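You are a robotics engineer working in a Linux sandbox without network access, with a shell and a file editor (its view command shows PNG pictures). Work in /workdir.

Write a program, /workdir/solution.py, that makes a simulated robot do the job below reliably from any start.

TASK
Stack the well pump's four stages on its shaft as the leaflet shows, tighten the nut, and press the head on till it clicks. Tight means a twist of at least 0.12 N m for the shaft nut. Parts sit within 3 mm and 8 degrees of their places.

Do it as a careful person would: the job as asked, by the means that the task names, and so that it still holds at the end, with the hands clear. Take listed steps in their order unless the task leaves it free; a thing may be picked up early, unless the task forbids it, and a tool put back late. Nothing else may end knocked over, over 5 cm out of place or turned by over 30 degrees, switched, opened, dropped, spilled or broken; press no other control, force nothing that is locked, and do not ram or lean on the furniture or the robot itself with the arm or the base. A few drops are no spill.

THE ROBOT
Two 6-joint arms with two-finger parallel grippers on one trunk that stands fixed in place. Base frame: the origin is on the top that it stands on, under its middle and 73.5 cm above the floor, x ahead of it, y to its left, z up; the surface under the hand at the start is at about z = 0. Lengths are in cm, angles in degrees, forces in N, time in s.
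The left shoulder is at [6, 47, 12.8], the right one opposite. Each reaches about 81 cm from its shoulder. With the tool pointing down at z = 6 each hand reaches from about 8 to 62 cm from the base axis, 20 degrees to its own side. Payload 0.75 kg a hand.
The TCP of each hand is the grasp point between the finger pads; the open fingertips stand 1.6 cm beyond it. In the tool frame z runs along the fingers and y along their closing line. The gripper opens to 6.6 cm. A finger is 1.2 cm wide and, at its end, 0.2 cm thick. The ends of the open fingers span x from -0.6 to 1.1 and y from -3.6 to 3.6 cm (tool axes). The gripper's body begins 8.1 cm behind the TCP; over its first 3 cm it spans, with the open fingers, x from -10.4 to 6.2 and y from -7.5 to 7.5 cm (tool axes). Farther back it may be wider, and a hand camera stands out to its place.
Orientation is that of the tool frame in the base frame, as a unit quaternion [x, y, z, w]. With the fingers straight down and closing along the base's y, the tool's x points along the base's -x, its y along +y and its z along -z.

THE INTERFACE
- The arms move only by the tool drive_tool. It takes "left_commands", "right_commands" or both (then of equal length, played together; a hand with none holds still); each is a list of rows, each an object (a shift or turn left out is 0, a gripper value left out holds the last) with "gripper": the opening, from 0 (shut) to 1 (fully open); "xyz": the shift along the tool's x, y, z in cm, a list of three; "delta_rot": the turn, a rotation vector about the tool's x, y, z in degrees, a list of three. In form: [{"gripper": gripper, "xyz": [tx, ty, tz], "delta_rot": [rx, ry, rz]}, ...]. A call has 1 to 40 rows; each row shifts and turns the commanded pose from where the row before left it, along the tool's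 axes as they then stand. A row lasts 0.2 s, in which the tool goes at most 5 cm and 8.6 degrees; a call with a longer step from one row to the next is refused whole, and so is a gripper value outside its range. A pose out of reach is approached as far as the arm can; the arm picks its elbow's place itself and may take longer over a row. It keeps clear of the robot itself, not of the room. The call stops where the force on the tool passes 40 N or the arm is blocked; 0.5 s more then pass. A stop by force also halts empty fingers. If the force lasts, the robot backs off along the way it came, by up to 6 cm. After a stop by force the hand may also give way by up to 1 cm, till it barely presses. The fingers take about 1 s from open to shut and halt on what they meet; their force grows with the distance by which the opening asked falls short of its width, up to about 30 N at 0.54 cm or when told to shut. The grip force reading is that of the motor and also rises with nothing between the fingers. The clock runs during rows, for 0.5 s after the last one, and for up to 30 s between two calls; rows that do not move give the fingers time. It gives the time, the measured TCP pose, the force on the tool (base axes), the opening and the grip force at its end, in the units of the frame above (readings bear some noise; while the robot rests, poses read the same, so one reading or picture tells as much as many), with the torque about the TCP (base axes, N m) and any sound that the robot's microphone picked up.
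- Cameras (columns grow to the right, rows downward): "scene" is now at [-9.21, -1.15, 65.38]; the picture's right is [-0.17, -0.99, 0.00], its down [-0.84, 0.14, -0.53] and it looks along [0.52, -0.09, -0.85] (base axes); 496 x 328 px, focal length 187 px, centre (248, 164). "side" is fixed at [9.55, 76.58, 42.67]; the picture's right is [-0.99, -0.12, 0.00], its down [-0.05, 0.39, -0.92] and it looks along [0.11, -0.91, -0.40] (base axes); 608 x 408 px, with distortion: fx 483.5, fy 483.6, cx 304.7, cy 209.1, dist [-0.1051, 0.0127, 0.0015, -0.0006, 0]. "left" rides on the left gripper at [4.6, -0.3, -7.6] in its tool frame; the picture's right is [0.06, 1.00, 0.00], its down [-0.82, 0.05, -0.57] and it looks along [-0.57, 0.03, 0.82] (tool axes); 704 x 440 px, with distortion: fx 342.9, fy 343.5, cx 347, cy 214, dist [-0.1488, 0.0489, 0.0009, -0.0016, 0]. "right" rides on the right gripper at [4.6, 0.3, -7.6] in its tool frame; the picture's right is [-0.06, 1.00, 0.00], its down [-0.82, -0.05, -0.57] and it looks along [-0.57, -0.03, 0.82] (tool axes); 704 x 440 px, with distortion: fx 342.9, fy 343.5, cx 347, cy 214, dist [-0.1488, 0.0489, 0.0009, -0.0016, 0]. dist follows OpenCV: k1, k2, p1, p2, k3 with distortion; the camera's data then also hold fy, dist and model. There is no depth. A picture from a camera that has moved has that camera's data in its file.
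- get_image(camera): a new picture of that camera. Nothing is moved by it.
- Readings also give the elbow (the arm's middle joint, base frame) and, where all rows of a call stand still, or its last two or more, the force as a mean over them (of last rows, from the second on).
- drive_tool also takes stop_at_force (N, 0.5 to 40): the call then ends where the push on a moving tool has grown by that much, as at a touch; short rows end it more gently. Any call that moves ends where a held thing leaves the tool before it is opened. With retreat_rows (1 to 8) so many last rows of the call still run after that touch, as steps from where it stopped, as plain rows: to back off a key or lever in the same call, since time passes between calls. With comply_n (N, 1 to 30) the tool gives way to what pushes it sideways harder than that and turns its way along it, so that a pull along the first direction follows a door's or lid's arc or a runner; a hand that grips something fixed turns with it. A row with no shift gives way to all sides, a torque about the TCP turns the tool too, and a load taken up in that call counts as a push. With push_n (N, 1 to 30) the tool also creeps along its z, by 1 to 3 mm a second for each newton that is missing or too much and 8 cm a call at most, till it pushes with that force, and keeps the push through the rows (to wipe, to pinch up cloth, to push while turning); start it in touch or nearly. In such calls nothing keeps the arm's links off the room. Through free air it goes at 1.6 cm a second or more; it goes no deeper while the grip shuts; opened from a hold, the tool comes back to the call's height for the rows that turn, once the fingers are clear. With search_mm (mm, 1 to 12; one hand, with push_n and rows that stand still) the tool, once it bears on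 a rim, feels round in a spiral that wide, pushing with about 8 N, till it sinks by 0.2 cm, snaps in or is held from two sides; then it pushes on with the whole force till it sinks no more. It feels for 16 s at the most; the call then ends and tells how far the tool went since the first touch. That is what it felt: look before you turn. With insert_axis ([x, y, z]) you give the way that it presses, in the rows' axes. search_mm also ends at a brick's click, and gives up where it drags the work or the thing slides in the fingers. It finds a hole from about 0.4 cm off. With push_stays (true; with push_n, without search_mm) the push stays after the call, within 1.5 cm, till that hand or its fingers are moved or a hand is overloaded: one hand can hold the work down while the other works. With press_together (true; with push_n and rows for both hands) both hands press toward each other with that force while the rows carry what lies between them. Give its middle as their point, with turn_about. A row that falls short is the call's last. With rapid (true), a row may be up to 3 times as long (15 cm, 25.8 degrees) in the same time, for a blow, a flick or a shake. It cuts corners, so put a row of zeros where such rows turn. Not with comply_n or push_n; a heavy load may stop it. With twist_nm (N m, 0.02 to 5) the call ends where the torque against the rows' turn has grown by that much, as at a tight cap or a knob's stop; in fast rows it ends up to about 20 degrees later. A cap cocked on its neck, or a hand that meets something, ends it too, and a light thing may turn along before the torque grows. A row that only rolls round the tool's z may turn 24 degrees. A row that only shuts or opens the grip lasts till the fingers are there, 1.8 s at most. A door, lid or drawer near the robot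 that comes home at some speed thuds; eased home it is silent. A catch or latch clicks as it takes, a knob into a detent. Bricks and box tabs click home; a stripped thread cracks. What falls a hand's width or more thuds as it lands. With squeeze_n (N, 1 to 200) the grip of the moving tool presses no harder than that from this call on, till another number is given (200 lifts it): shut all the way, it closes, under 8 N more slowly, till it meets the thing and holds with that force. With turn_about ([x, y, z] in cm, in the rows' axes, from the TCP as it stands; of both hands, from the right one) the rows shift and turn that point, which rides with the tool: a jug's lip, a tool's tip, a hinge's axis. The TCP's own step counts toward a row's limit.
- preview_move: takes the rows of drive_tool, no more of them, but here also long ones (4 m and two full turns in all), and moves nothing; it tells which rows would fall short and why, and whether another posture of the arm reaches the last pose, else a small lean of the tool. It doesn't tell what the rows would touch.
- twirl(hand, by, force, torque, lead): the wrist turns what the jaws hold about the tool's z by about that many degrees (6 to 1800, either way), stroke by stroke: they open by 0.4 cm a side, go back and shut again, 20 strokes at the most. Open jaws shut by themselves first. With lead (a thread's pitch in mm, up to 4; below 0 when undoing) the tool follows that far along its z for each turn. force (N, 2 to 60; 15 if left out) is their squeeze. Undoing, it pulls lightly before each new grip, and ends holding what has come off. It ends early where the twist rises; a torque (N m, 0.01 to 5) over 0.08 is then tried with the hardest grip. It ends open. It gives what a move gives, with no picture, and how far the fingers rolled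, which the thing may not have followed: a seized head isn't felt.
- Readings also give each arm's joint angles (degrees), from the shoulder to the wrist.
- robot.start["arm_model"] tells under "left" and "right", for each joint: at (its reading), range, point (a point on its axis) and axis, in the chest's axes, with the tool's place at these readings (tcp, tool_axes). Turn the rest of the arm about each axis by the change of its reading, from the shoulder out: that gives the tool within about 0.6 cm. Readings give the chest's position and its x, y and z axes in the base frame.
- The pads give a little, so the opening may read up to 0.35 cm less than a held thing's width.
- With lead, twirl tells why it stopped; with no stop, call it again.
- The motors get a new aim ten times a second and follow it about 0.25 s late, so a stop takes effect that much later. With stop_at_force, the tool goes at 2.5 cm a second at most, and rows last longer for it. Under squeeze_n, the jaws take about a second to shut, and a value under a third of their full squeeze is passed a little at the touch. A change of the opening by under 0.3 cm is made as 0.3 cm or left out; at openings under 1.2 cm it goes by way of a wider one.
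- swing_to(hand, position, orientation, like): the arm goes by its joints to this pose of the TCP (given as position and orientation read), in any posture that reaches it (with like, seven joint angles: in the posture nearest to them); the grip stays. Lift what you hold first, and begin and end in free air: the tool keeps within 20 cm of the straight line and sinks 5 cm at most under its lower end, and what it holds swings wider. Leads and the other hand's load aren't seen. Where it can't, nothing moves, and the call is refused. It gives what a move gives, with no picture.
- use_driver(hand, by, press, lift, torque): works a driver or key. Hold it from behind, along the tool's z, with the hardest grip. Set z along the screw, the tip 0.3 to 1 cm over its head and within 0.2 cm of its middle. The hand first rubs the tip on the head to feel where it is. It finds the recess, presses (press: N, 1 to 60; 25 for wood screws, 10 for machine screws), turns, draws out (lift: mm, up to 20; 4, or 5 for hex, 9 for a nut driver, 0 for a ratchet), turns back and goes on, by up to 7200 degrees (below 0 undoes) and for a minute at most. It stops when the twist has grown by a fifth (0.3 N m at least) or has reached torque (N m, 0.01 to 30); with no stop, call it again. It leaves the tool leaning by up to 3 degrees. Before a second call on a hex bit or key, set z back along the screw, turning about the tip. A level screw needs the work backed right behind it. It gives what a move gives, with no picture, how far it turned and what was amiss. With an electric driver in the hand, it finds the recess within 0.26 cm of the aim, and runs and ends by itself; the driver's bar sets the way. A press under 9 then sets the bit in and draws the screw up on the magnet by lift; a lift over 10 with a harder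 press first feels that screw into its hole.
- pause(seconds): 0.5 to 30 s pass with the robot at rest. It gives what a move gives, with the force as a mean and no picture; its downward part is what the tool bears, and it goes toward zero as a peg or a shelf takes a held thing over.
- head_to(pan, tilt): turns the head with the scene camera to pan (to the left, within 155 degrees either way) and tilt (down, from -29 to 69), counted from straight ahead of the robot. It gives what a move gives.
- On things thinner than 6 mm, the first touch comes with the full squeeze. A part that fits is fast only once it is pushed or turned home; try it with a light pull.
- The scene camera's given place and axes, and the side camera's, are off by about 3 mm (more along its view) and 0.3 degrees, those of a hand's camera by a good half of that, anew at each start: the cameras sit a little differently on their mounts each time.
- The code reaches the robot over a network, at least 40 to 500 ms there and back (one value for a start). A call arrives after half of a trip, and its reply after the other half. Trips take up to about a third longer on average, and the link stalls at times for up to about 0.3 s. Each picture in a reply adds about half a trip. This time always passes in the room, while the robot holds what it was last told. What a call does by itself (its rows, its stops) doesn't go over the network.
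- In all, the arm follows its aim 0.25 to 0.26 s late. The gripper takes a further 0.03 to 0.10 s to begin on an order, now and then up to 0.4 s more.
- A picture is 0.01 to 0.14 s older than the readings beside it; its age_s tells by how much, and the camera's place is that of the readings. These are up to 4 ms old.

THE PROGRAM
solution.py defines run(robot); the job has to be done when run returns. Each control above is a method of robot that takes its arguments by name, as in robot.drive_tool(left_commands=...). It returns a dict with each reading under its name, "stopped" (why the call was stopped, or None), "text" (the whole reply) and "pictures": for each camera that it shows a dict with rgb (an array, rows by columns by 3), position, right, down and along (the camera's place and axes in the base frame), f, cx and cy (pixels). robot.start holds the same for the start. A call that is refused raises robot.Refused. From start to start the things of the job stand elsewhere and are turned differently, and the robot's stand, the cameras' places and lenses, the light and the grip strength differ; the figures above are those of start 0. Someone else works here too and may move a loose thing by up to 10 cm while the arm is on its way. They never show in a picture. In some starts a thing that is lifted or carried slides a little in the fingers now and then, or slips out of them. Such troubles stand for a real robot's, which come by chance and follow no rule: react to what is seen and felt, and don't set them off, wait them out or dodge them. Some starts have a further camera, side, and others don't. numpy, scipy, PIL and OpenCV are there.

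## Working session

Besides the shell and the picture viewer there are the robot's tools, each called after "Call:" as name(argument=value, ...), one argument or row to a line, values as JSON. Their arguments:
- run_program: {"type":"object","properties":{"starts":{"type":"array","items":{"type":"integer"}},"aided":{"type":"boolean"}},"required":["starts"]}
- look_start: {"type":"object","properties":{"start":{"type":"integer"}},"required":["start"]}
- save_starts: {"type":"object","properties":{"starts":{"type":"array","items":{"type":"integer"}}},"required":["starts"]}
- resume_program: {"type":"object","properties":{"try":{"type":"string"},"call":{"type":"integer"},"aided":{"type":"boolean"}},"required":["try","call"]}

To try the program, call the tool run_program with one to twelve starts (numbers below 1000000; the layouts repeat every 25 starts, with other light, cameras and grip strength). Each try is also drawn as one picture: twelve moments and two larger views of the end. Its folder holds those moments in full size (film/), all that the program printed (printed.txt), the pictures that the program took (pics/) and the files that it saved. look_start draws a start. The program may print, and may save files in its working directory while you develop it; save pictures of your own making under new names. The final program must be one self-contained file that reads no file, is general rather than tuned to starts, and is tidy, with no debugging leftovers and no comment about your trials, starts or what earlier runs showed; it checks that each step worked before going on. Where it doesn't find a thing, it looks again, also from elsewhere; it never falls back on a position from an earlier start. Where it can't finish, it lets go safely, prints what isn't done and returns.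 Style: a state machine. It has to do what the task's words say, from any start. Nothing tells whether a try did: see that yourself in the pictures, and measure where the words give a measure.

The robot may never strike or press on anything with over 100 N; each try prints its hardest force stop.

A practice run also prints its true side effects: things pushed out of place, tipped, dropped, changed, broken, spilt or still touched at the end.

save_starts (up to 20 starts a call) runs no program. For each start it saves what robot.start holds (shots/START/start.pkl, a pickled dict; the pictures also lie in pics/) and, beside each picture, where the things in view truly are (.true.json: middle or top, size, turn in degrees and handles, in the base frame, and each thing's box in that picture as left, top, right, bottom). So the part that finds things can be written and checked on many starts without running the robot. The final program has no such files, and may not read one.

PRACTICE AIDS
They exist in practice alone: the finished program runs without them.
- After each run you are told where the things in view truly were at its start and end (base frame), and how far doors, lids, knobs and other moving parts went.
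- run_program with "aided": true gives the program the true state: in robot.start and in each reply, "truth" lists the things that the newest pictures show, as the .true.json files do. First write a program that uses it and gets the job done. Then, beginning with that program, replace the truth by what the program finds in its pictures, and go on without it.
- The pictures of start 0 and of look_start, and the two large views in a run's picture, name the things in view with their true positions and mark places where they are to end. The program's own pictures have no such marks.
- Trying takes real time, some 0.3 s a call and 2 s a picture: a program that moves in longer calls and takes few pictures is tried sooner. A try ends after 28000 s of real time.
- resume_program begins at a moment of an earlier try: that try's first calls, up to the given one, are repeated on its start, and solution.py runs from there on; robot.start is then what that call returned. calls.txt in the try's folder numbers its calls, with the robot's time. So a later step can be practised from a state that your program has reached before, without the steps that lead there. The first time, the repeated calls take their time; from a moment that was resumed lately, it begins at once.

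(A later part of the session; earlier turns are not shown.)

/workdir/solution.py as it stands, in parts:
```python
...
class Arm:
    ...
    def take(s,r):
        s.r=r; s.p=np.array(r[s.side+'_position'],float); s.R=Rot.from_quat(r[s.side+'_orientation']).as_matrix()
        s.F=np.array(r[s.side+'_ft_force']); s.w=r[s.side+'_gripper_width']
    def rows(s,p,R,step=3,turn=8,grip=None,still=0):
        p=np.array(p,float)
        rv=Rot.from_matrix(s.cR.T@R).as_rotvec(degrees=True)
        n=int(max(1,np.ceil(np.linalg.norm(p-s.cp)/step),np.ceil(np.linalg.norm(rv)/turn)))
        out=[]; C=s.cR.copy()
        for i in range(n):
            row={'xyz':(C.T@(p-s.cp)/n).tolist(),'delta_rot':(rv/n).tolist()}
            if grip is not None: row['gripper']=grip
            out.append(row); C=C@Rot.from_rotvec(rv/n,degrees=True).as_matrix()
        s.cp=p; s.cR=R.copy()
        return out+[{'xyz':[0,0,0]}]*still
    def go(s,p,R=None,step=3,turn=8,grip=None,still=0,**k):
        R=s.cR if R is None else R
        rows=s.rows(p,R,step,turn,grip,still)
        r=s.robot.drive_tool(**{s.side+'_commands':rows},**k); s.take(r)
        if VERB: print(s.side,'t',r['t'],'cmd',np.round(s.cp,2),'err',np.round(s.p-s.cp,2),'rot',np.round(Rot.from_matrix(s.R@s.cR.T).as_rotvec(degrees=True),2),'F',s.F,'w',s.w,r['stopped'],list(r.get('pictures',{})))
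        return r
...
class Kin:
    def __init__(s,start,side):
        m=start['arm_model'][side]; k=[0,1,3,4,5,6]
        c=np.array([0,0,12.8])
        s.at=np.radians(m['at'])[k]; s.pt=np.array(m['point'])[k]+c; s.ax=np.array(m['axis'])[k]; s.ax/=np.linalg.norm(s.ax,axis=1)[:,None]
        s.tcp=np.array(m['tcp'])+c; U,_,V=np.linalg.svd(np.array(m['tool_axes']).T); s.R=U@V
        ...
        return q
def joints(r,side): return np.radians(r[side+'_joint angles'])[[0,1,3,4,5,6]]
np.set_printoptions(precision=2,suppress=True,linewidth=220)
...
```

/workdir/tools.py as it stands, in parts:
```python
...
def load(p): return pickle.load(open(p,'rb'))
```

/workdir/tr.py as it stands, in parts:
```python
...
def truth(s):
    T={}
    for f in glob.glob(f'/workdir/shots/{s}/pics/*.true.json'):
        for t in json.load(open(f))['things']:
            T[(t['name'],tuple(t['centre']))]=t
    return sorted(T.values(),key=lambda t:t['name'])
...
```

```bash
cd /workdir
mkdir -p src; cat > src/10_basics.py <<'E'
"""Builds the four-stage well pump: stacks the parts, tightens the nut, presses the head on.

Lengths are in cm and angles in radians unless a name says otherwise.  The world frame is the
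base frame as tied to the pump: each arm is calibrated against the pump with its own camera.
"""
from dataclasses import dataclass, field

import cv2
import numpy as np
from scipy.spatial.transform import Rotation

DEG = np.pi / 180
UP = np.array([0.0, 0.0, 1.0])


class Trouble(Exception):
    """A step did not work."""


# ---------------------------------------------------------------- geometry

def vec(*values):
    return np.array(values, float)


def unit(v):
    return v / np.maximum(np.linalg.norm(v, axis=-1, keepdims=True), 1e-12)


def dist(a, b):
    return float(np.linalg.norm(np.subtract(a, b)))


def wrap(angle, period=2 * np.pi):
    return (angle + period / 2) % period - period / 2


def rot_x(a):
    return np.array([[1, 0, 0], [0, np.cos(a), -np.sin(a)], [0, np.sin(a), np.cos(a)]])


def rot_y(a):
    return np.array([[np.cos(a), 0, np.sin(a)], [0, 1, 0], [-np.sin(a), 0, np.cos(a)]])


def rot_z(a):
    return np.array([[np.cos(a), -np.sin(a), 0], [np.sin(a), np.cos(a), 0], [0, 0, 1]])


def rot(v):
    return cv2.Rodrigues(np.asarray(v, float))[0]


def rot_vector(R):
    return Rotation.from_matrix(R).as_rotvec()


def turn_onto(a, b):
    """The least rotation that takes direction a to direction b."""
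    axis = np.cross(a, b)
    return rot(unit(axis) * np.arctan2(np.linalg.norm(axis), a @ b))


def heading_of(v):
    return float(np.arctan2(v[1], v[0]))


def hand_axes(heading, tilt):
    """Tool axes with the fingers pointing down and leaning by `tilt` toward `heading`."""
    return rot_z(heading) @ rot_y(np.pi - tilt)


@dataclass
class Pose:
    p: np.ndarray
    R: np.ndarray = field(default_factory=lambda: np.eye(3))

    def __mul__(self, other):
        return Pose(self.p + self.R @ other.p, self.R @ other.R)

    def __call__(self, points):
        return np.asarray(points, float) @ self.R.T + self.p

    @property
    def inverse(self):
        return Pose(-self.R.T @ self.p, self.R.T)

    @property
    def axis(self):
        return self.R[:, 2]

    def shifted(self, by):
        return Pose(self.p + by, self.R)

    def nudged(self, x):
        """Shifted by x[:3] and turned by x[3:6], both in the axes of the outer frame."""
        return Pose(self.p + x[:3], rot(x[3:6]) @ self.R)

    def offset_from(self, other):
        return np.r_[self.p - other.p, rot_vector(self.R @ other.R.T)]


def jacobian(function, x, step=1e-5):
    y = function(x)
    return y, np.stack([(function(x + step * e) - y) / step for e in np.eye(len(x))], -1)


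# Outlines are arrays [n, 2, 3]: a point on an edge and a second one just along that edge.

def arc(radius, z, count=36, middle=0.0, span=2 * np.pi, centre=(0, 0)):
    a = middle + span * ((np.arange(count) + 0.5) / count - 0.5)
    a = np.stack([a, a + 0.01], 1)
    return np.stack([centre[0] + radius * np.cos(a), centre[1] + radius * np.sin(a), z + 0 * a], -1)


def line(a, b, count=12):
    t = (np.arange(count) + 0.5) / count
    return np.asarray(a, float) + np.stack([t, t + 1e-3], 1)[..., None] * np.subtract(b, a)


def hexagon(flats, z, count=6):
    """A hexagon with a corner on the x axis; the ends of its sides are left out."""
    c = [rot_z(k * 60 * DEG) @ vec(flats / np.sqrt(3), 0, z) for k in range(7)]
    return np.concatenate([line(0.9 * a + 0.1 * b, 0.1 * a + 0.9 * b, count) for a, b in zip(c, c[1:])])


def flanks(radius, low, high, eye, count=8):
    """The two straight sides of a cylinder round the z axis, as seen from `eye`."""
    spread = np.arccos(min(radius / max(np.hypot(*eye[:2]), 1e-6), 1))
    feet = [rot_z(heading_of(eye) + s * spread) @ vec(radius, 0, 0) for s in (-1, 1)]
    return np.concatenate([line(f + low * UP, f + high * UP, count) for f in feet])


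def behind_cylinder(points, eye, radius, low, high):
    """Which points a cylinder round the z axis hides from `eye`."""
    ray = eye - points
    a = np.maximum((ray[:, :2] ** 2).sum(1), 1e-9)
    b = (ray[:, :2] * points[:, :2]).sum(1) / a
    root = b * b - ((points[:, :2] ** 2).sum(1) - radius ** 2) / a
    half = np.sqrt(np.maximum(root, 0))
    caps = (vec(low, high)[:, None] - points[:, 2]) / np.where(np.abs(ray[:, 2]) < 1e-6, 1e-6, ray[:, 2])
    enter = np.maximum(np.maximum(-b - half, caps.min(0)), 0.01)
    return (root > 0) & (enter < np.minimum(np.minimum(-b + half, caps.max(0)), 1))


E
cat > src/20_view.py <<'E'
# ---------------------------------------------------------------- pictures

@dataclass
class Fit:
    x: np.ndarray
    information: np.ndarray
    support: float          # share of the visible outline that lies on an edge
    seen: int               # number of outline points in view


class View:
    """A picture with its lens and its camera's pose; measures outlines against its edges."""

    def __init__(self, picture, pose=None):
        self.rgb = np.asarray(picture["rgb"])
        self.focal = vec(picture["f"], picture.get("fy", picture["f"]))
        self.centre = vec(picture["cx"], picture["cy"])
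        self.lens = np.asarray(picture.get("dist", np.zeros(5)), float)
        axes = np.array([picture["right"], picture["down"], picture["along"]], float).T
        self.pose = pose or Pose(np.array(picture["position"], float), axes)
        self.open = np.zeros(self.rgb.shape[:2], np.float32)
        self.open[3:-3, 3:-3] = 1
        light = self.rgb.astype(np.float32)
        self.tone = np.sqrt(light * (0.65 / np.percentile(light.max(2), 90)))
        self.slopes = {}

    def pixels(self, points):
        """Pixels of points given in the camera's frame."""
        depth = np.maximum(points[..., 2], 1e-3)
        x, y = np.clip(points[..., 0] / depth, -2, 2), np.clip(points[..., 1] / depth, -2, 2)
        k, rr = self.lens, x * x + y * y
        gain = 1 + rr * (k[0] + rr * (k[1] + rr * k[4]))
        return np.stack([x * gain + 2 * k[2] * x * y + k[3] * (rr + 2 * x * x),
                         y * gain + k[2] * (rr + 2 * y * y) + 2 * k[3] * x * y], -1) * self.focal + self.centre

    def project(self, points):
        return self.pixels(self.pose.inverse(points))

    def ground(self, pixels, z):
        """The world points at height z that these pixels show."""
        matrix = np.array([[self.focal[0], 0, self.centre[0]], [0, self.focal[1], self.centre[1]], [0, 0, 1]])
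        flat = cv2.undistortPoints(np.reshape(pixels, (-1, 1, 2)).astype(float), matrix, self.lens)[:, 0]
        rays = np.c_[flat, np.ones(len(flat))] @ self.pose.R.T
        return self.pose.p + rays * ((z - self.pose.p[2]) / np.minimum(rays[:, 2:], -1e-3))

    @staticmethod
    def sample(image, pixels):
        shape = pixels.shape[:-1]
        where = pixels.reshape(shape[0], -1, 2).astype(np.float32)
        return cv2.remap(image, where, None, cv2.INTER_LINEAR).reshape(shape + image.shape[2:])

    def shows(self, pixels):
        return self.sample(self.open, pixels) > 0.99

    def slope(self, pixels, blur):
        if blur not in self.slopes:
            soft = cv2.GaussianBlur(self.tone, (0, 0), blur)
            self.slopes[blur] = [cv2.Scharr(soft, -1, i, 1 - i) * (np.hypot(blur, 1) / 40) for i in (1, 0)]
        return [self.sample(g, pixels) for g in self.slopes[blur]]

    @staticmethod
    def normals(pixels):
        return unit(pixels[..., 1, :] - pixels[..., 0, :])[..., ::-1] * vec(1, -1)

    def match(self, outlines, blur=1.5, scale=0.02):
        """How well each of many outlines [m, n, 2, 3] (camera frame) lies along edges, 0 to 1."""
        scores = []
        for first in range(0, len(outlines), 2000):
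            pixels = self.pixels(outlines[first:first + 2000].astype(np.float32))
            n, at = self.normals(pixels).astype(np.float32), pixels[..., 0, :]
            gx, gy = self.slope(at, blur)
            across = np.linalg.norm(gx * n[..., :1] + gy * n[..., 1:], axis=-1)
            along = np.linalg.norm(gx * n[..., 1:] - gy * n[..., :1], axis=-1)
            visible = self.shows(at)
            value = np.maximum(across - along, 0) / (across + scale) * visible
            scores.append(value.sum(1) / np.maximum(visible.sum(1), 0.6 * visible.shape[1]))
        return np.concatenate(scores)

    def nearest_edges(self, at, n, reach):
        """Distance along n to the best edge within reach, and that edge's strength."""
        t = np.arange(-reach - 1, reach + 1.01, 0.5)
        gx, gy = self.slope(at[:, None] + t[:, None] * n[:, None], 0.7)
        s = np.linalg.norm(gx * n[:, None, :1] + gy * n[:, None, 1:], axis=-1)
        peaks = np.zeros_like(s)
        peaks[:, 2:-2] = s[:, 2:-2] * (s[:, 2:-2] >= s[:, 1:-3]) * (s[:, 2:-2] > s[:, 3:-1])
        best = np.clip(np.argmax(peaks * np.exp(-(t / reach) ** 2), 1), 2, len(t) - 3)
        rows = np.arange(len(at))
        a, b, c = s[rows, best - 2], s[rows, best], s[rows, best + 2]
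        return t[best] + np.clip(0.5 * (a - c) / np.minimum(a - 2 * b + c, -1e-6), -0.5, 0.5), peaks[rows, best]

    def fit(self, outline, x, spread, reaches=(4, 3, 2, 2, 1.5), faint=0.01):
        """Moves outline(x) (camera frame) onto the edges; x is expected within `spread` of zero."""
        x, prior = np.array(x, float), np.diag(np.asarray(spread, float) ** -2)
        for reach in reaches:
            pixels = self.pixels(outline(x))
            at, n = pixels[:, 0], self.normals(pixels)
            visible = self.shows(at)
            gap, strength = self.nearest_edges(at, n, reach)
            _, J = jacobian(lambda z: (self.pixels(outline(z)[:, 0]) * n).sum(1), x)
            trust = visible * (strength > faint) * strength / (strength + faint) / 0.5 ** 2
            step = np.zeros(len(x))
            for width in (reach / 2, reach / 4, reach / 4):
                weight = trust / (1 + ((gap - J @ step) / width) ** 2) ** 1.5
                information = J.T @ (J * weight[:, None])
                step = np.linalg.solve(information + prior, J.T @ (weight * gap) - prior @ x)
            x += step
        hits = (trust > 0) & (np.abs(gap - J @ step) < 0.7)
        return Fit(x, information, hits.sum() / max(visible.sum(), 1), int(visible.sum()))


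E
cat > src/30_arm.py <<'E'
# ---------------------------------------------------------------- arms

UPPER_ARM, FOREARM, HAND = 30.585, 30.0, 19.97
UPPER_ARM_LEAN = 11.227 * DEG
STRETCH = 59.7                  # farthest that the wrist is taken from the shoulder
JAW = 6.6                       # widest opening
TOOL_IN_WRIST = np.array([[0.0, 0, 1], [0, 1, 0], [-1, 0, 0]])
LIMITS = DEG * np.array([[-170, -95, 12, -160, 10, -165], [170, 66, 168, 160, 121, 165]])
SAG = DEG * vec(0, -0.55, -0.4, 0, 0, 0)
# A finger in the tool frame, y counted from its inner face: the two corners of its end,
# a point up its far edge and two points on its outer contour.
FINGER = np.array([[0.757, 0, 1.6], [-0.138, 0, 1.6], [-1.789, 0.458, -2.899],
                   [0.853, 0.276, 1.495], [1.561, 1.753, -2.0]])
CAMERA_IN_TOOL = {"left": Pose(vec(4.65, -0.30, -7.62), rot(DEG * vec(-28.1, -26.42, 83.6))),
                  "right": Pose(vec(4.61, 0.31, -7.58), rot(DEG * vec(-26.9, -28.5, 90.2)))}
# Expected size of an arm's errors: joint zeros, shift of the arm, shift and turn of its camera.
ERROR_SPREAD = np.r_[DEG * vec(2, 0.5, 0.5, 3, 3, 3), [1.2] * 3, [0.16] * 3, [0.16 * DEG] * 3]


def finger_points(opening, side):
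    return (FINGER + vec(0, opening / 2, 0)) * vec(1, side, 1)


class Arm:
    """Kinematics, calibration and motion of one arm.

    Joint vectors are the motors' angles, signed alike for both arms; poses are true poses.
    """

    def __init__(self, robot, side):
        self.robot, self.side = robot, side
        model = robot.start["arm_model"][side]
        self.sign = np.sign(model["axis"][0][2])
        self.shoulder = np.add(model["point"][1], robot.start["chest position"]).round(1)
        self.errors = np.zeros(len(ERROR_SPREAD))
        self.sightings = []
        self.finger_fit = None
        self.read(robot.start)
        self.aim = self.joints.copy()       # where the motors are told to be
        self.lag = SAG.copy()               # by how much the aim has to lead the joints

    # -- kinematics

    def chain(self, q):
        """Elbow, wrist and tool pose of an arm without errors."""
        base = rot_z(q[0])
        elbow = self.shoulder + base @ rot_y(q[1] + UPPER_ARM_LEAN) @ (UPPER_ARM * UP)
        fore = base @ rot_y(q[1] + q[2] - np.pi / 2)
        wrist = elbow + FOREARM * fore[:, 0]
        R = fore @ rot_x(q[3]) @ rot_y(q[4]) @ rot_x(q[5]) @ TOOL_IN_WRIST
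        return elbow, wrist, Pose(wrist + HAND * R[:, 2], R)

    def tool_at(self, q, errors=None):
        errors = self.errors if errors is None else errors
        return self.chain(q + errors[:6])[2].shifted(errors[6:9])

    def camera_mount(self, errors=None):
        return CAMERA_IN_TOOL[self.side].nudged((self.errors if errors is None else errors)[9:])

    def camera_at(self, q, errors=None):
        return self.tool_at(q, errors) * self.camera_mount(errors)

    def solve(self, pose, spare=0.0):
        """Joints that bring the tool to a pose, or None."""
        wrist = pose.p - self.errors[6:9] - HAND * pose.axis - self.shoulder
        reach = np.linalg.norm(wrist)
        if not 8 < reach < STRETCH - spare:
            return None
        lean = np.arctan2(np.hypot(*wrist[:2]), wrist[2])
        inner = np.arccos((reach ** 2 + UPPER_ARM ** 2 - FOREARM ** 2) / (2 * reach * UPPER_ARM))
        bend = np.arccos((reach ** 2 - UPPER_ARM ** 2 - FOREARM ** 2) / (2 * UPPER_ARM * FOREARM))
        q = [heading_of(wrist), lean - inner - UPPER_ARM_LEAN, bend + UPPER_ARM_LEAN]
        M = (rot_z(q[0]) @ rot_y(q[1] + q[2] - np.pi / 2)).T @ pose.R @ TOOL_IN_WRIST.T
        q += [np.arctan2(M[1, 0], -M[2, 0]), np.arccos(np.clip(M[0, 0], -1, 1)), np.arctan2(M[0, 1], M[0, 2])]
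        q = np.array(q) - self.errors[:6]
        return q if np.all((LIMITS[0] < q) & (q < LIMITS[1])) else None

    def bearing(self, point):
        return heading_of(np.subtract(point[:2], self.shoulder[:2]))

    @property
    def tool(self):
        return self.tool_at(self.joints)

    # -- readings

    def read(self, reply):
        """Takes in a reply; the finer pose reading sharpens the rounded joint angles."""
        self.reply = reply
        q = DEG * np.array(reply[self.side + "_joint angles"])[[0, 1, 3, 4, 5, 6]]
        q[[0, 3, 5]] *= self.sign
        told = Pose(np.array(reply[self.side + "_position"], float),
                    Rotation.from_quat(reply[self.side + "_orientation"]).as_matrix())
        scale = np.r_[[0.008] * 3, [0.0007] * 3]
        miss, J = jacobian(lambda z: self.chain(z)[2].offset_from(told) / scale, q)
        self.joints = q - np.linalg.solve(J.T @ J + np.eye(6) / 0.0006 ** 2, J.T @ miss)
        self.opening = reply[self.side + "_gripper_width"]
        return reply

    def look(self):
        """A picture from the hand's camera with the fingers masked out."""
        reply = self.robot.get_image(camera=self.side)
        if self.side + "_position" in reply:
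            self.read(reply)
        view = View(reply["pictures"][self.side], self.camera_at(self.joints))
        view.joints, view.opening = self.joints.copy(), self.opening
        if self.finger_fit:
            self.mask_fingers(view)
        return view

    def mask_fingers(self, view):
        height, width = view.open.shape
        for side in (-1, 1):
            near, far, up, tip, back = finger_points(view.opening, side)
            contour = np.r_[np.linspace(back, tip, 6), [near], np.linspace(far, far + 1.4 * (up - far), 8)]
            pixels = view.pixels(self.camera_mount().inverse(contour))
            rim = width * (0.5 + side)
            shape = np.r_[[[rim, pixels[0, 1]]], pixels, [[pixels[-1, 0], height], [rim, height]]].round()
            cv2.fillPoly(view.open, [shape.astype(np.int32)], 0)
            cv2.polylines(view.open, [shape.astype(np.int32)], True, 0, 7)
        if view.opening < 4.5:
            view.open[int(0.8 * height):] = 0

    # -- calibration

    def find_fingers(self, view):
        """Measures where the camera sits on the hand from the edges of the fingers."""
        edges = []
        for side in (-1, 1):
            near, far, up, tip, back = finger_points(view.opening, side)
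            for a, b, count in ((near, far, 12), (far, up, 20), (tip, back, 16)):
                edges.append(line(a + 0.15 * unit(b - a), b - 0.1 * unit(b - a), count))
        edges, mount = np.concatenate(edges), CAMERA_IN_TOOL[self.side]
        steps = np.linspace(-0.5, 0.5, 11)
        shifts = np.stack(np.meshgrid(steps, steps, steps), -1).reshape(-1, 3)
        best = shifts[np.argmax(view.match(mount.inverse(edges - shifts[:, None, None]), 2.5, 0.1))]
        fit = view.fit(lambda x: mount.nudged(x).inverse(edges), np.r_[best, 0, 0, 0], ERROR_SPREAD[9:],
                       (6, 4, 3, 2, 2), faint=0.03)
        if fit.support > 0.7:
            self.finger_fit = fit
            self.errors[9:] = fit.x
            view.pose = self.camera_at(view.joints)
            self.mask_fingers(view)

    def learn(self, view, camera, information):
        """Adds a measured camera pose and fits the arm's errors to all measured so far."""
        own_error = np.diag(np.r_[[0.025] * 3, [0.04 * DEG] * 3] ** 2)
        weight = np.linalg.inv(np.linalg.inv(information + 1e-4 * np.eye(6)) + own_error)
        self.sightings = self.sightings[:10] + self.sightings[10:][-9:] + [(view.joints, camera, weight)]
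        for _ in range(3):
            H, b = np.diag(ERROR_SPREAD ** -2), -self.errors / ERROR_SPREAD ** 2
            H[9:, 9:] += self.finger_fit.information
            b[9:] += self.finger_fit.information @ (self.finger_fit.x - self.errors[9:])
            terms = [(*jacobian(lambda e: self.camera_at(q, e).offset_from(seen), self.errors), w)
                     for q, seen, w in self.sightings]
            step = np.zeros(len(b))
            for limit in (1e9, 100, 30):
                trust = [1 / (1 + (m + J @ step) @ w @ (m + J @ step) / limit) for m, J, w in terms]
                step = np.linalg.solve(H + sum(t * J.T @ w @ J for t, (m, J, w) in zip(trust, terms)),
                                       b - sum(t * J.T @ w @ m for t, (m, J, w) in zip(trust, terms)))
            self.errors = self.errors + step
            if np.abs(step / ERROR_SPREAD).max() < 0.2:
                break

    # -- motion

    def drive(self, aims, jaws=None, **options):
        """Plays joint aims, one a row.  `jaws` is one opening in cm, or one for each row."""
        jaws = jaws if np.ndim(jaws) else [jaws] * len(aims)
        for first in range(0, len(aims), 40):
            rows, last = [], self.chain(self.aim)[2]
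            for aim, opening in zip(aims[first:first + 40], jaws[first:first + 40]):
                pose = self.chain(aim)[2]
                step = last.inverse * pose
                rows.append({"xyz": step.p.round(5).tolist(),
                             "delta_rot": (rot_vector(step.R) / DEG).round(5).tolist()})
                if opening is not None:
                    rows[-1]["gripper"] = float(np.clip(opening / JAW, 0, 1))
                last = pose
            self.read(self.robot.drive_tool(**{self.side + "_commands": rows}, **options))
            self.aim = aim.copy()
            if self.reply["stopped"]:
                self.rest()
                raise Trouble(f"the {self.side} arm was stopped: {self.reply['stopped']}")
        return self.reply

    def rest(self):
        """Sets the aim to where the arm is, so that both sides agree on it again."""
        aim = self.joints + SAG
        pose = self.chain(aim)[2]
        try:
            self.read(self.robot.swing_to(hand=self.side, position=pose.p.tolist(),
                                          orientation=Rotation.from_matrix(pose.R).as_quat().tolist()))
            self.aim = aim
        except self.robot.Refused:
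            self.aim = self.joints.copy()
        self.lag = SAG.copy()

    def rows_along(self, aims, pace):
        """Row-sized steps through joint aims, easing in and out; pace 1 is the fastest."""
        fine = np.concatenate([np.linspace(a, b, 9)[1:] for a, b in zip([self.aim] + aims, aims)])
        fine = np.r_[[self.aim], fine]
        poses = [self.chain(q)[2] for q in fine]
        moves = np.array([b.offset_from(a) for a, b in zip(poses, poses[1:])])
        cost = np.max([np.linalg.norm(moves[:, :3], axis=1) / 4.2, np.linalg.norm(moves[:, 3:], axis=1) / (7.6 * DEG),
                       np.abs(np.diff(fine, axis=0)).max(1) / (11 * DEG)], 0) / pace
        along = np.r_[0, np.cumsum(cost + 1e-9)]
        speeds = np.ones(int(along[-1]) + 1)
        if along[-1] > 1:
            speeds = np.r_[0.4, speeds, 0.5, 0.15]
        marks = np.cumsum(speeds) / speeds.sum() * along[-1]
        return list(np.stack([np.interp(marks, along, column) for column in fine.T], 1))

    def travel(self, path, pace=1.0, jaws=None, still=1):
        """Moves through joint waypoints."""
        self.lag = SAG.copy()
        rows = self.rows_along([q + self.lag for q in path], pace)
        return self.drive(rows + [rows[-1]] * still, jaws)

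    def glide(self, pose, pace=0.3, jaws=None, still=0):
        """Moves straight to a pose, leading the joints as in the last move."""
        start = self.tool_at(self.aim - self.lag)
        move = pose.offset_from(start)
        count = int(np.linalg.norm(move[:3]) / 1.5 + np.linalg.norm(move[3:]) / (6 * DEG)) + 1
        path = [self.solve(start.nudged(move * (k + 1) / count), spare=-0.6) for k in range(count)]
        if any(q is None for q in path):
            raise Trouble(f"a pose is out of the {self.side} arm's reach")
        rows = self.rows_along([q + self.lag for q in path], pace)
        return self.drive(rows + [rows[-1]] * still, jaws)

    def trim(self):
        """Learns the lead that the joints need in free air, to cancel it in the next move."""
        self.lag = np.clip(self.aim - self.joints, -2.5 * DEG, 2.5 * DEG)

    def set_jaws(self, opening, still=0, **options):
        return self.drive([self.aim] * (1 + still), opening, **options)


E
cat > src/40_pump.py <<'E'
# ---------------------------------------------------------------- the pump and the bench

TRAY_TOP = 1.2
PLATE, PLATE_TOP = vec(5.5, 7.0), 2.62          # half sizes
BOLT, BOLT_TOP = vec(4.29, 5.8), 3.08
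BARREL, BASE_SHOULDER = 3.0, 5.55               # radius of the stack and where it begins
HEX_TOP, SHAFT_TOP = 16.8, 18.55
CORNERS = np.array([[1, 1], [-1, 1], [-1, -1], [1, -1]])


def slab_outline(half, low, high, eye, count):
    """Contour of a flat box: of each side the lower edge if the eye faces it, else the upper."""
    sides = []
    for a, b in zip(CORNERS, np.roll(CORNERS, -1, 0)):
        out = (a + b) / 2
        z = low if out @ eye[:2] > np.abs(out) @ half else high
        a, b = np.r_[a * half, z], np.r_[b * half, z]
        sides.append(line(0.96 * a + 0.04 * b, 0.04 * a + 0.96 * b, count))
    return np.concatenate(sides)


class Pump:
    """The pump's base: the landmark that ties both arms to one frame."""

    def __init__(self, pose):
        self.pose = pose
        self.shoulder = BASE_SHOULDER       # height of the barrel's rim so far
        self.tip_bare = True

    def at(self, z):
        return self.pose.p + z * UP

    def outline(self, camera):
        eye = self.pose.inverse(camera.p)
        away = heading_of(-eye)
        edges = np.concatenate([slab_outline(PLATE, TRAY_TOP, PLATE_TOP, eye, 20)]
                               + [arc(0.37, BOLT_TOP, 8, away, 4.4, BOLT * c) for c in CORNERS])
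        edges = edges[~behind_cylinder(edges[:, 0], eye, BARREL + 0.3, 0, self.shoulder + 1.8)]
        edges = np.r_[edges, arc(BARREL - 0.01, self.shoulder, 32, away, 3.8)]
        edges = edges[~behind_cylinder(edges[:, 0], eye, 0.9, 0, SHAFT_TOP + 0.3)]
        if self.tip_bare:
            edges = np.r_[edges, self.tip_outline(eye)]
        return self.pose(edges)

    @staticmethod
    def tip_outline(eye):
        return np.r_[arc(0.33, SHAFT_TOP, 14, heading_of(-eye), 2.4), flanks(0.4, SHAFT_TOP - 1.3, SHAFT_TOP - 0.15, eye)]

    def sight(self, arm, view, doubt):
        """Measures the camera's pose against the pump, looking `doubt` radians round the expected one."""
        camera, x = view.pose, np.zeros(6)
        edges = self.outline(camera)
        if view.shows(view.project(edges[:, 0])).sum() < 50:
            return False
        if doubt > 0.5 * DEG:
            steps, rolls = np.arange(-doubt, doubt, 0.5 * DEG), np.linspace(-doubt, doubt, 5) * 0.7
            turns = np.stack(np.meshgrid(steps, steps, rolls), -1).reshape(-1, 3)
            local = camera.inverse(edges[::2])
            scores = view.match(np.einsum("pkj,nji->npki", local, Rotation.from_rotvec(turns).as_matrix()), 2.5, 0.04)
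            x[3:] = camera.R @ turns[np.argmax(scores)]
        spread = np.r_[[doubt * 12] * 3, [doubt] * 3]
        fit = view.fit(lambda z: camera.nudged(z).inverse(edges), x, spread,
                       (7, 5, 4, 3, 2, 2, 1.5) if doubt > 0.5 * DEG else (3, 2, 2, 1.5))
        view.fit_of_pump = fit
        if fit.support < 0.6 or fit.seen < 50:
            return False
        view.pose = camera.nudged(fit.x)
        anchored = np.linalg.solve(fit.information + 1e-4 * np.eye(6), fit.x / spread ** 2)
        arm.learn(view, camera.nudged(fit.x + anchored), fit.information)
        return True


@dataclass
class Bench:
    """The tray that the pump is bolted to, and the leaflet that leans back behind it."""
    tray: Pose
    half: np.ndarray

    def inside(self, point):
        """How far a point lies within the tray's edges; negative if off the tray."""
        return float(np.min(self.half - np.abs(self.tray.inverse(point)[:2])))

    def floor(self, point):
        return TRAY_TOP if self.inside(point) > 0 else 0.0


def find_bench(view):
    """The tray and the pump in a scene picture, or None."""
    cell, xs, ys = 0.25, np.arange(8, 64, 0.25), np.arange(-75, 75, 0.25)
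    grid = np.stack([*np.meshgrid(xs, ys), np.full((len(ys), len(xs)), TRAY_TOP)], -1)
    top = view.sample(view.rgb, view.project(grid)).astype(np.float32)
    red, blue = top[..., 0], top[..., 2]
    wood = cv2.morphologyEx(((red > 1.35 * blue) & (red > 60)).astype(np.uint8), cv2.MORPH_OPEN, np.ones((13, 13)))
    count, labels, stats, _ = cv2.connectedComponentsWithStats(wood)
    if count < 2:
        return None
    wood = labels == 1 + np.argmax(stats[1:, cv2.CC_STAT_AREA])
    box = cv2.boxPoints(cv2.minAreaRect(grid[wood][:, :2].astype(np.float32))).astype(float)
    yaw = wrap(heading_of(box[1] - box[0]), np.pi / 2)
    tray = Pose(np.r_[box.mean(0), 0], rot_z(yaw))
    bench = Bench(tray, np.abs(tray.inverse(np.c_[box, np.zeros(4)])[0, :2]))
    on_tray = np.all(np.abs(tray.inverse(grid)[..., :2]) < bench.half - 1, -1)
    dark = (on_tray & (red < 1.15 * blue) & (red < 0.5 * np.median(red[wood]))).astype(np.float32)
    share = cv2.blur(dark, tuple((2 * PLATE / cell).astype(int)))
    if share.max() < 0.4 or bench.half.prod() < 300:
        return None
    guess = Pose(grid.reshape(-1, 3)[np.argmax(share)] * vec(1, 1, 0), tray.R)
    edges = slab_outline(PLATE, TRAY_TOP, PLATE_TOP, guess.inverse(view.pose.p), 16)
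    steps = np.arange(-3.5, 3.6, 0.25)
    shifts = np.stack(np.meshgrid(steps, steps, [0]), -1).reshape(-1, 3)
    guess = guess.shifted(shifts[np.argmax(view.match(view.pose.inverse(guess(edges) + shifts[:, None, None]), 1, 0.1))])

    def placed(x):
        return guess.nudged(vec(x[0], x[1], 0, 0, 0, x[2]))
    fit = view.fit(lambda x: view.pose.inverse(placed(x)(edges)), np.zeros(3), (1, 1, 0.1), (2, 1.5, 1.5))
    return (bench, Pump(placed(fit.x))) if fit.support > 0.6 else None


E
cat > build.sh <<'E'
#!/bin/bash
cd /workdir; cat src/*.py "$@" > solution.py; python3 -c "import ast;ast.parse(open('solution.py').read())"; wc -l solution.py
E
chmod +x build.sh; ./build.sh; python3 - <<'E'
from solution import *; from tools import *; from tr import truth
np.set_printoptions(precision=2,suppress=True,linewidth=200)
import time
class Rb: pass
for s in range(0,40):
    st=load(f'shots/{s}/start.pkl'); t=time.time(); r=find_bench(View(st['pictures']['scene']))
    y0=min(t['centre'][1] for t in truth(s) if t['name']=='stage impeller')-14
    rb=Rb(); rb.start=st; o=[]
    for side in('left','right'):
        A=Arm(rb,side); v=View(st['pictures'][side]); v.joints=A.joints; v.opening=A.opening; A.find_fingers(v)
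        o+=[A.finger_fit and round(A.finger_fit.support,2), np.abs(A.chain(A.joints)[2].p-st[side+'_position']).max().round(3),np.abs(A.solve(A.tool)-A.joints).max().round(5)]
    if r is None: print(s,None); continue
    b,p=r
    if s%3==0 or abs(p.pose.p[0]-35.2)>.6 or None in o: print(s,p.pose.p-[35.2,y0,0],round(heading_of(p.pose.R[:,0])/DEG,1),b.tray.p-[0,y0,0],b.half,round(heading_of(b.tray.R[:,0])/DEG,1),*o,round(time.time()-t,2))
E
```

```text
611 solution.py
0 [ 0.44 -0.09  0.  ] -0.2 [35.48 -0.21  0.  ] [16.78 44.07] -0.4 0.99 0.005 0.0 1.0 0.009 0.0 0.32
2 [0.82 0.67 0.  ] 0.2 [35.83  0.6   0.  ] [16.78 44.18] 0.3 1.0 0.004 0.0 0.97 0.005 0.0 0.19
3 [0.45 0.38 0.  ] 0.3 [35.38  0.38  0.  ] [16.62 43.88] 0.0 0.99 0.008 0.0 0.99 0.006 0.0 0.2
6 [0.67 0.53 0.  ] -0.1 [35.63  0.72  0.  ] [16.6  43.89] -0.4 0.99 0.006 0.0 1.0 0.005 0.0 0.2
9 [0.15 0.35 0.  ] 0.8 [35.37  0.2   0.  ] [16.71 43.66] 0.7 1.0 0.005 0.0 0.98 0.005 0.0 0.2
12 [-0.39  0.74  0.  ] 0.3 [34.62  0.75  0.  ] [16.62 43.75] 0.0 1.0 0.006 0.0 1.0 0.003 0.0 0.18
14 [0.73 0.35 0.  ] 0.3 [35.88  0.38  0.  ] [16.88 44.38] 0.0 1.0 0.005 0.0 0.97 0.006 0.0 0.18
15 [0.31 0.59 0.  ] -0.0 [36.25  0.75  0.  ] [17.75 44.25] 0.0 1.0 0.005 0.0 0.95 0.005 0.0 0.19Traceback (most recent call last):
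  File "<stdin>", line 11, in <module>
TypeError: unsupported operand type(s) for -: 'NoneType' and 'float'
```

```bash
cd /workdir && ls -la . src dev runs && cat build.sh
```

```text
.:
total 11180
drwxr-xr-x  8 agent agent    4096 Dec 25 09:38 .
drwxr-xr-x 22 root  root     4096 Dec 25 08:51 ..
-rw-r--r--  1 agent agent    2238 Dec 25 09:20 an3.py
-rw-r--r--  1 agent agent  263400 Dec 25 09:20 an3_1.pkl
-rw-r--r--  1 agent agent  263397 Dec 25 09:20 an3_4.pkl
-rw-r--r--  1 agent agent  263393 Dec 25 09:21 an3_6.pkl
-rw-r--r--  1 agent agent    1997 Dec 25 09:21 an4.py
-rw-r--r--  1 agent agent     823 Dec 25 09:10 ba0.pkl
-rw-r--r--  1 agent agent    3092 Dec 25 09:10 ba0.py
-rw-r--r--  1 agent agent     727 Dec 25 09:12 ba1.pkl
-rw-r--r--  1 agent agent    1990 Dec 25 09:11 ba1.py
-rwxr-xr-x  1 agent agent     139 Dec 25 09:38 build.sh
drwxr-xr-x  2 agent agent    4096 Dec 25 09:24 dev
-rw-r--r--  1 agent agent    2957 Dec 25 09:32 fing.py
-rw-r--r--  1 agent agent    1565 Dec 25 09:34 fing2.py
-rw-r--r--  1 agent agent    1202 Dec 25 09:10 kin.py
-rw-r--r--  1 agent agent 4006148 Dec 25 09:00 m_scene.png
-rw-r--r--  1 agent agent 3964384 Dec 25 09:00 m_side.png
drwxr-xr-x  2 agent agent    4096 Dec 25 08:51 pics
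drwxr-xr-x  8 agent agent    4096 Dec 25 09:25 runs
drwxr-xr-x 42 agent agent    4096 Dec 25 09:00 shots
-rw-r--r--  1 agent agent   27909 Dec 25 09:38 solution.py
drwxr-xr-x  2 agent agent    4096 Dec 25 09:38 src
drwxr-xr-x  3 agent agent    4096 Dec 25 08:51 start0
-rw-r--r--  1 agent agent     746 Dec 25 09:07 tools.py
-rw-r--r--  1 agent agent     398 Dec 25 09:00 tr.py
-rw-r--r--  1 agent agent  674782 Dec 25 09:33 v.png
-rw-r--r--  1 agent agent 1877843 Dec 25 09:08 v2.png
-rw-r--r--  1 agent agent    2503 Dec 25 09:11 vis0.py

dev:
total 28
drwxr-xr-x 2 agent agent 4096 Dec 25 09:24 .
drwxr-xr-x 8 agent agent 4096 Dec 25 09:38 ..
-rw-r--r-- 1 agent agent 1710 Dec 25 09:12 base.py
-rw-r--r-- 1 agent agent  451 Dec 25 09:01 e1.py
-rw-r--r-- 1 agent agent 1364 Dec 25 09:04 e2.py
-rw-r--r-- 1 agent agent 2159 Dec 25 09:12 e3.py
-rw-r--r-- 1 agent agent 2762 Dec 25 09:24 e4.py

runs:
total 32
drwxr-xr-x 8 agent agent 4096 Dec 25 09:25 .
drwxr-xr-x 8 agent agent 4096 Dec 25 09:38 ..
drwxr-xr-x 4 agent agent 4096 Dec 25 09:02 003_start0
drwxr-xr-x 4 agent agent 4096 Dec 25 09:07 004_start0
drwxr-xr-x 4 agent agent 4096 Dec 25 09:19 005_start1
drwxr-xr-x 4 agent agent 4096 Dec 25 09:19 005_start4
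drwxr-xr-x 4 agent agent 4096 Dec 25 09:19 005_start6
drwxr-xr-x 4 agent agent 4096 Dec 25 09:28 006_start0

src:
total 44
drwxr-xr-x 2 agent agent  4096 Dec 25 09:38 .
drwxr-xr-x 8 agent agent  4096 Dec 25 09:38 ..
-rw-r--r-- 1 agent agent  4518 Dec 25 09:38 10_basics.py
-rw-r--r-- 1 agent agent  5708 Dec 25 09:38 20_view.py
-rw-r--r-- 1 agent agent 12062 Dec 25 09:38 30_arm.py
-rw-r--r-- 1 agent agent  5621 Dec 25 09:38 40_pump.py
#!/bin/bash
cd /workdir; cat src/*.py "$@" > solution.py; python3 -c "import ast;ast.parse(open('solution.py').read())"; wc -l solution.py
```

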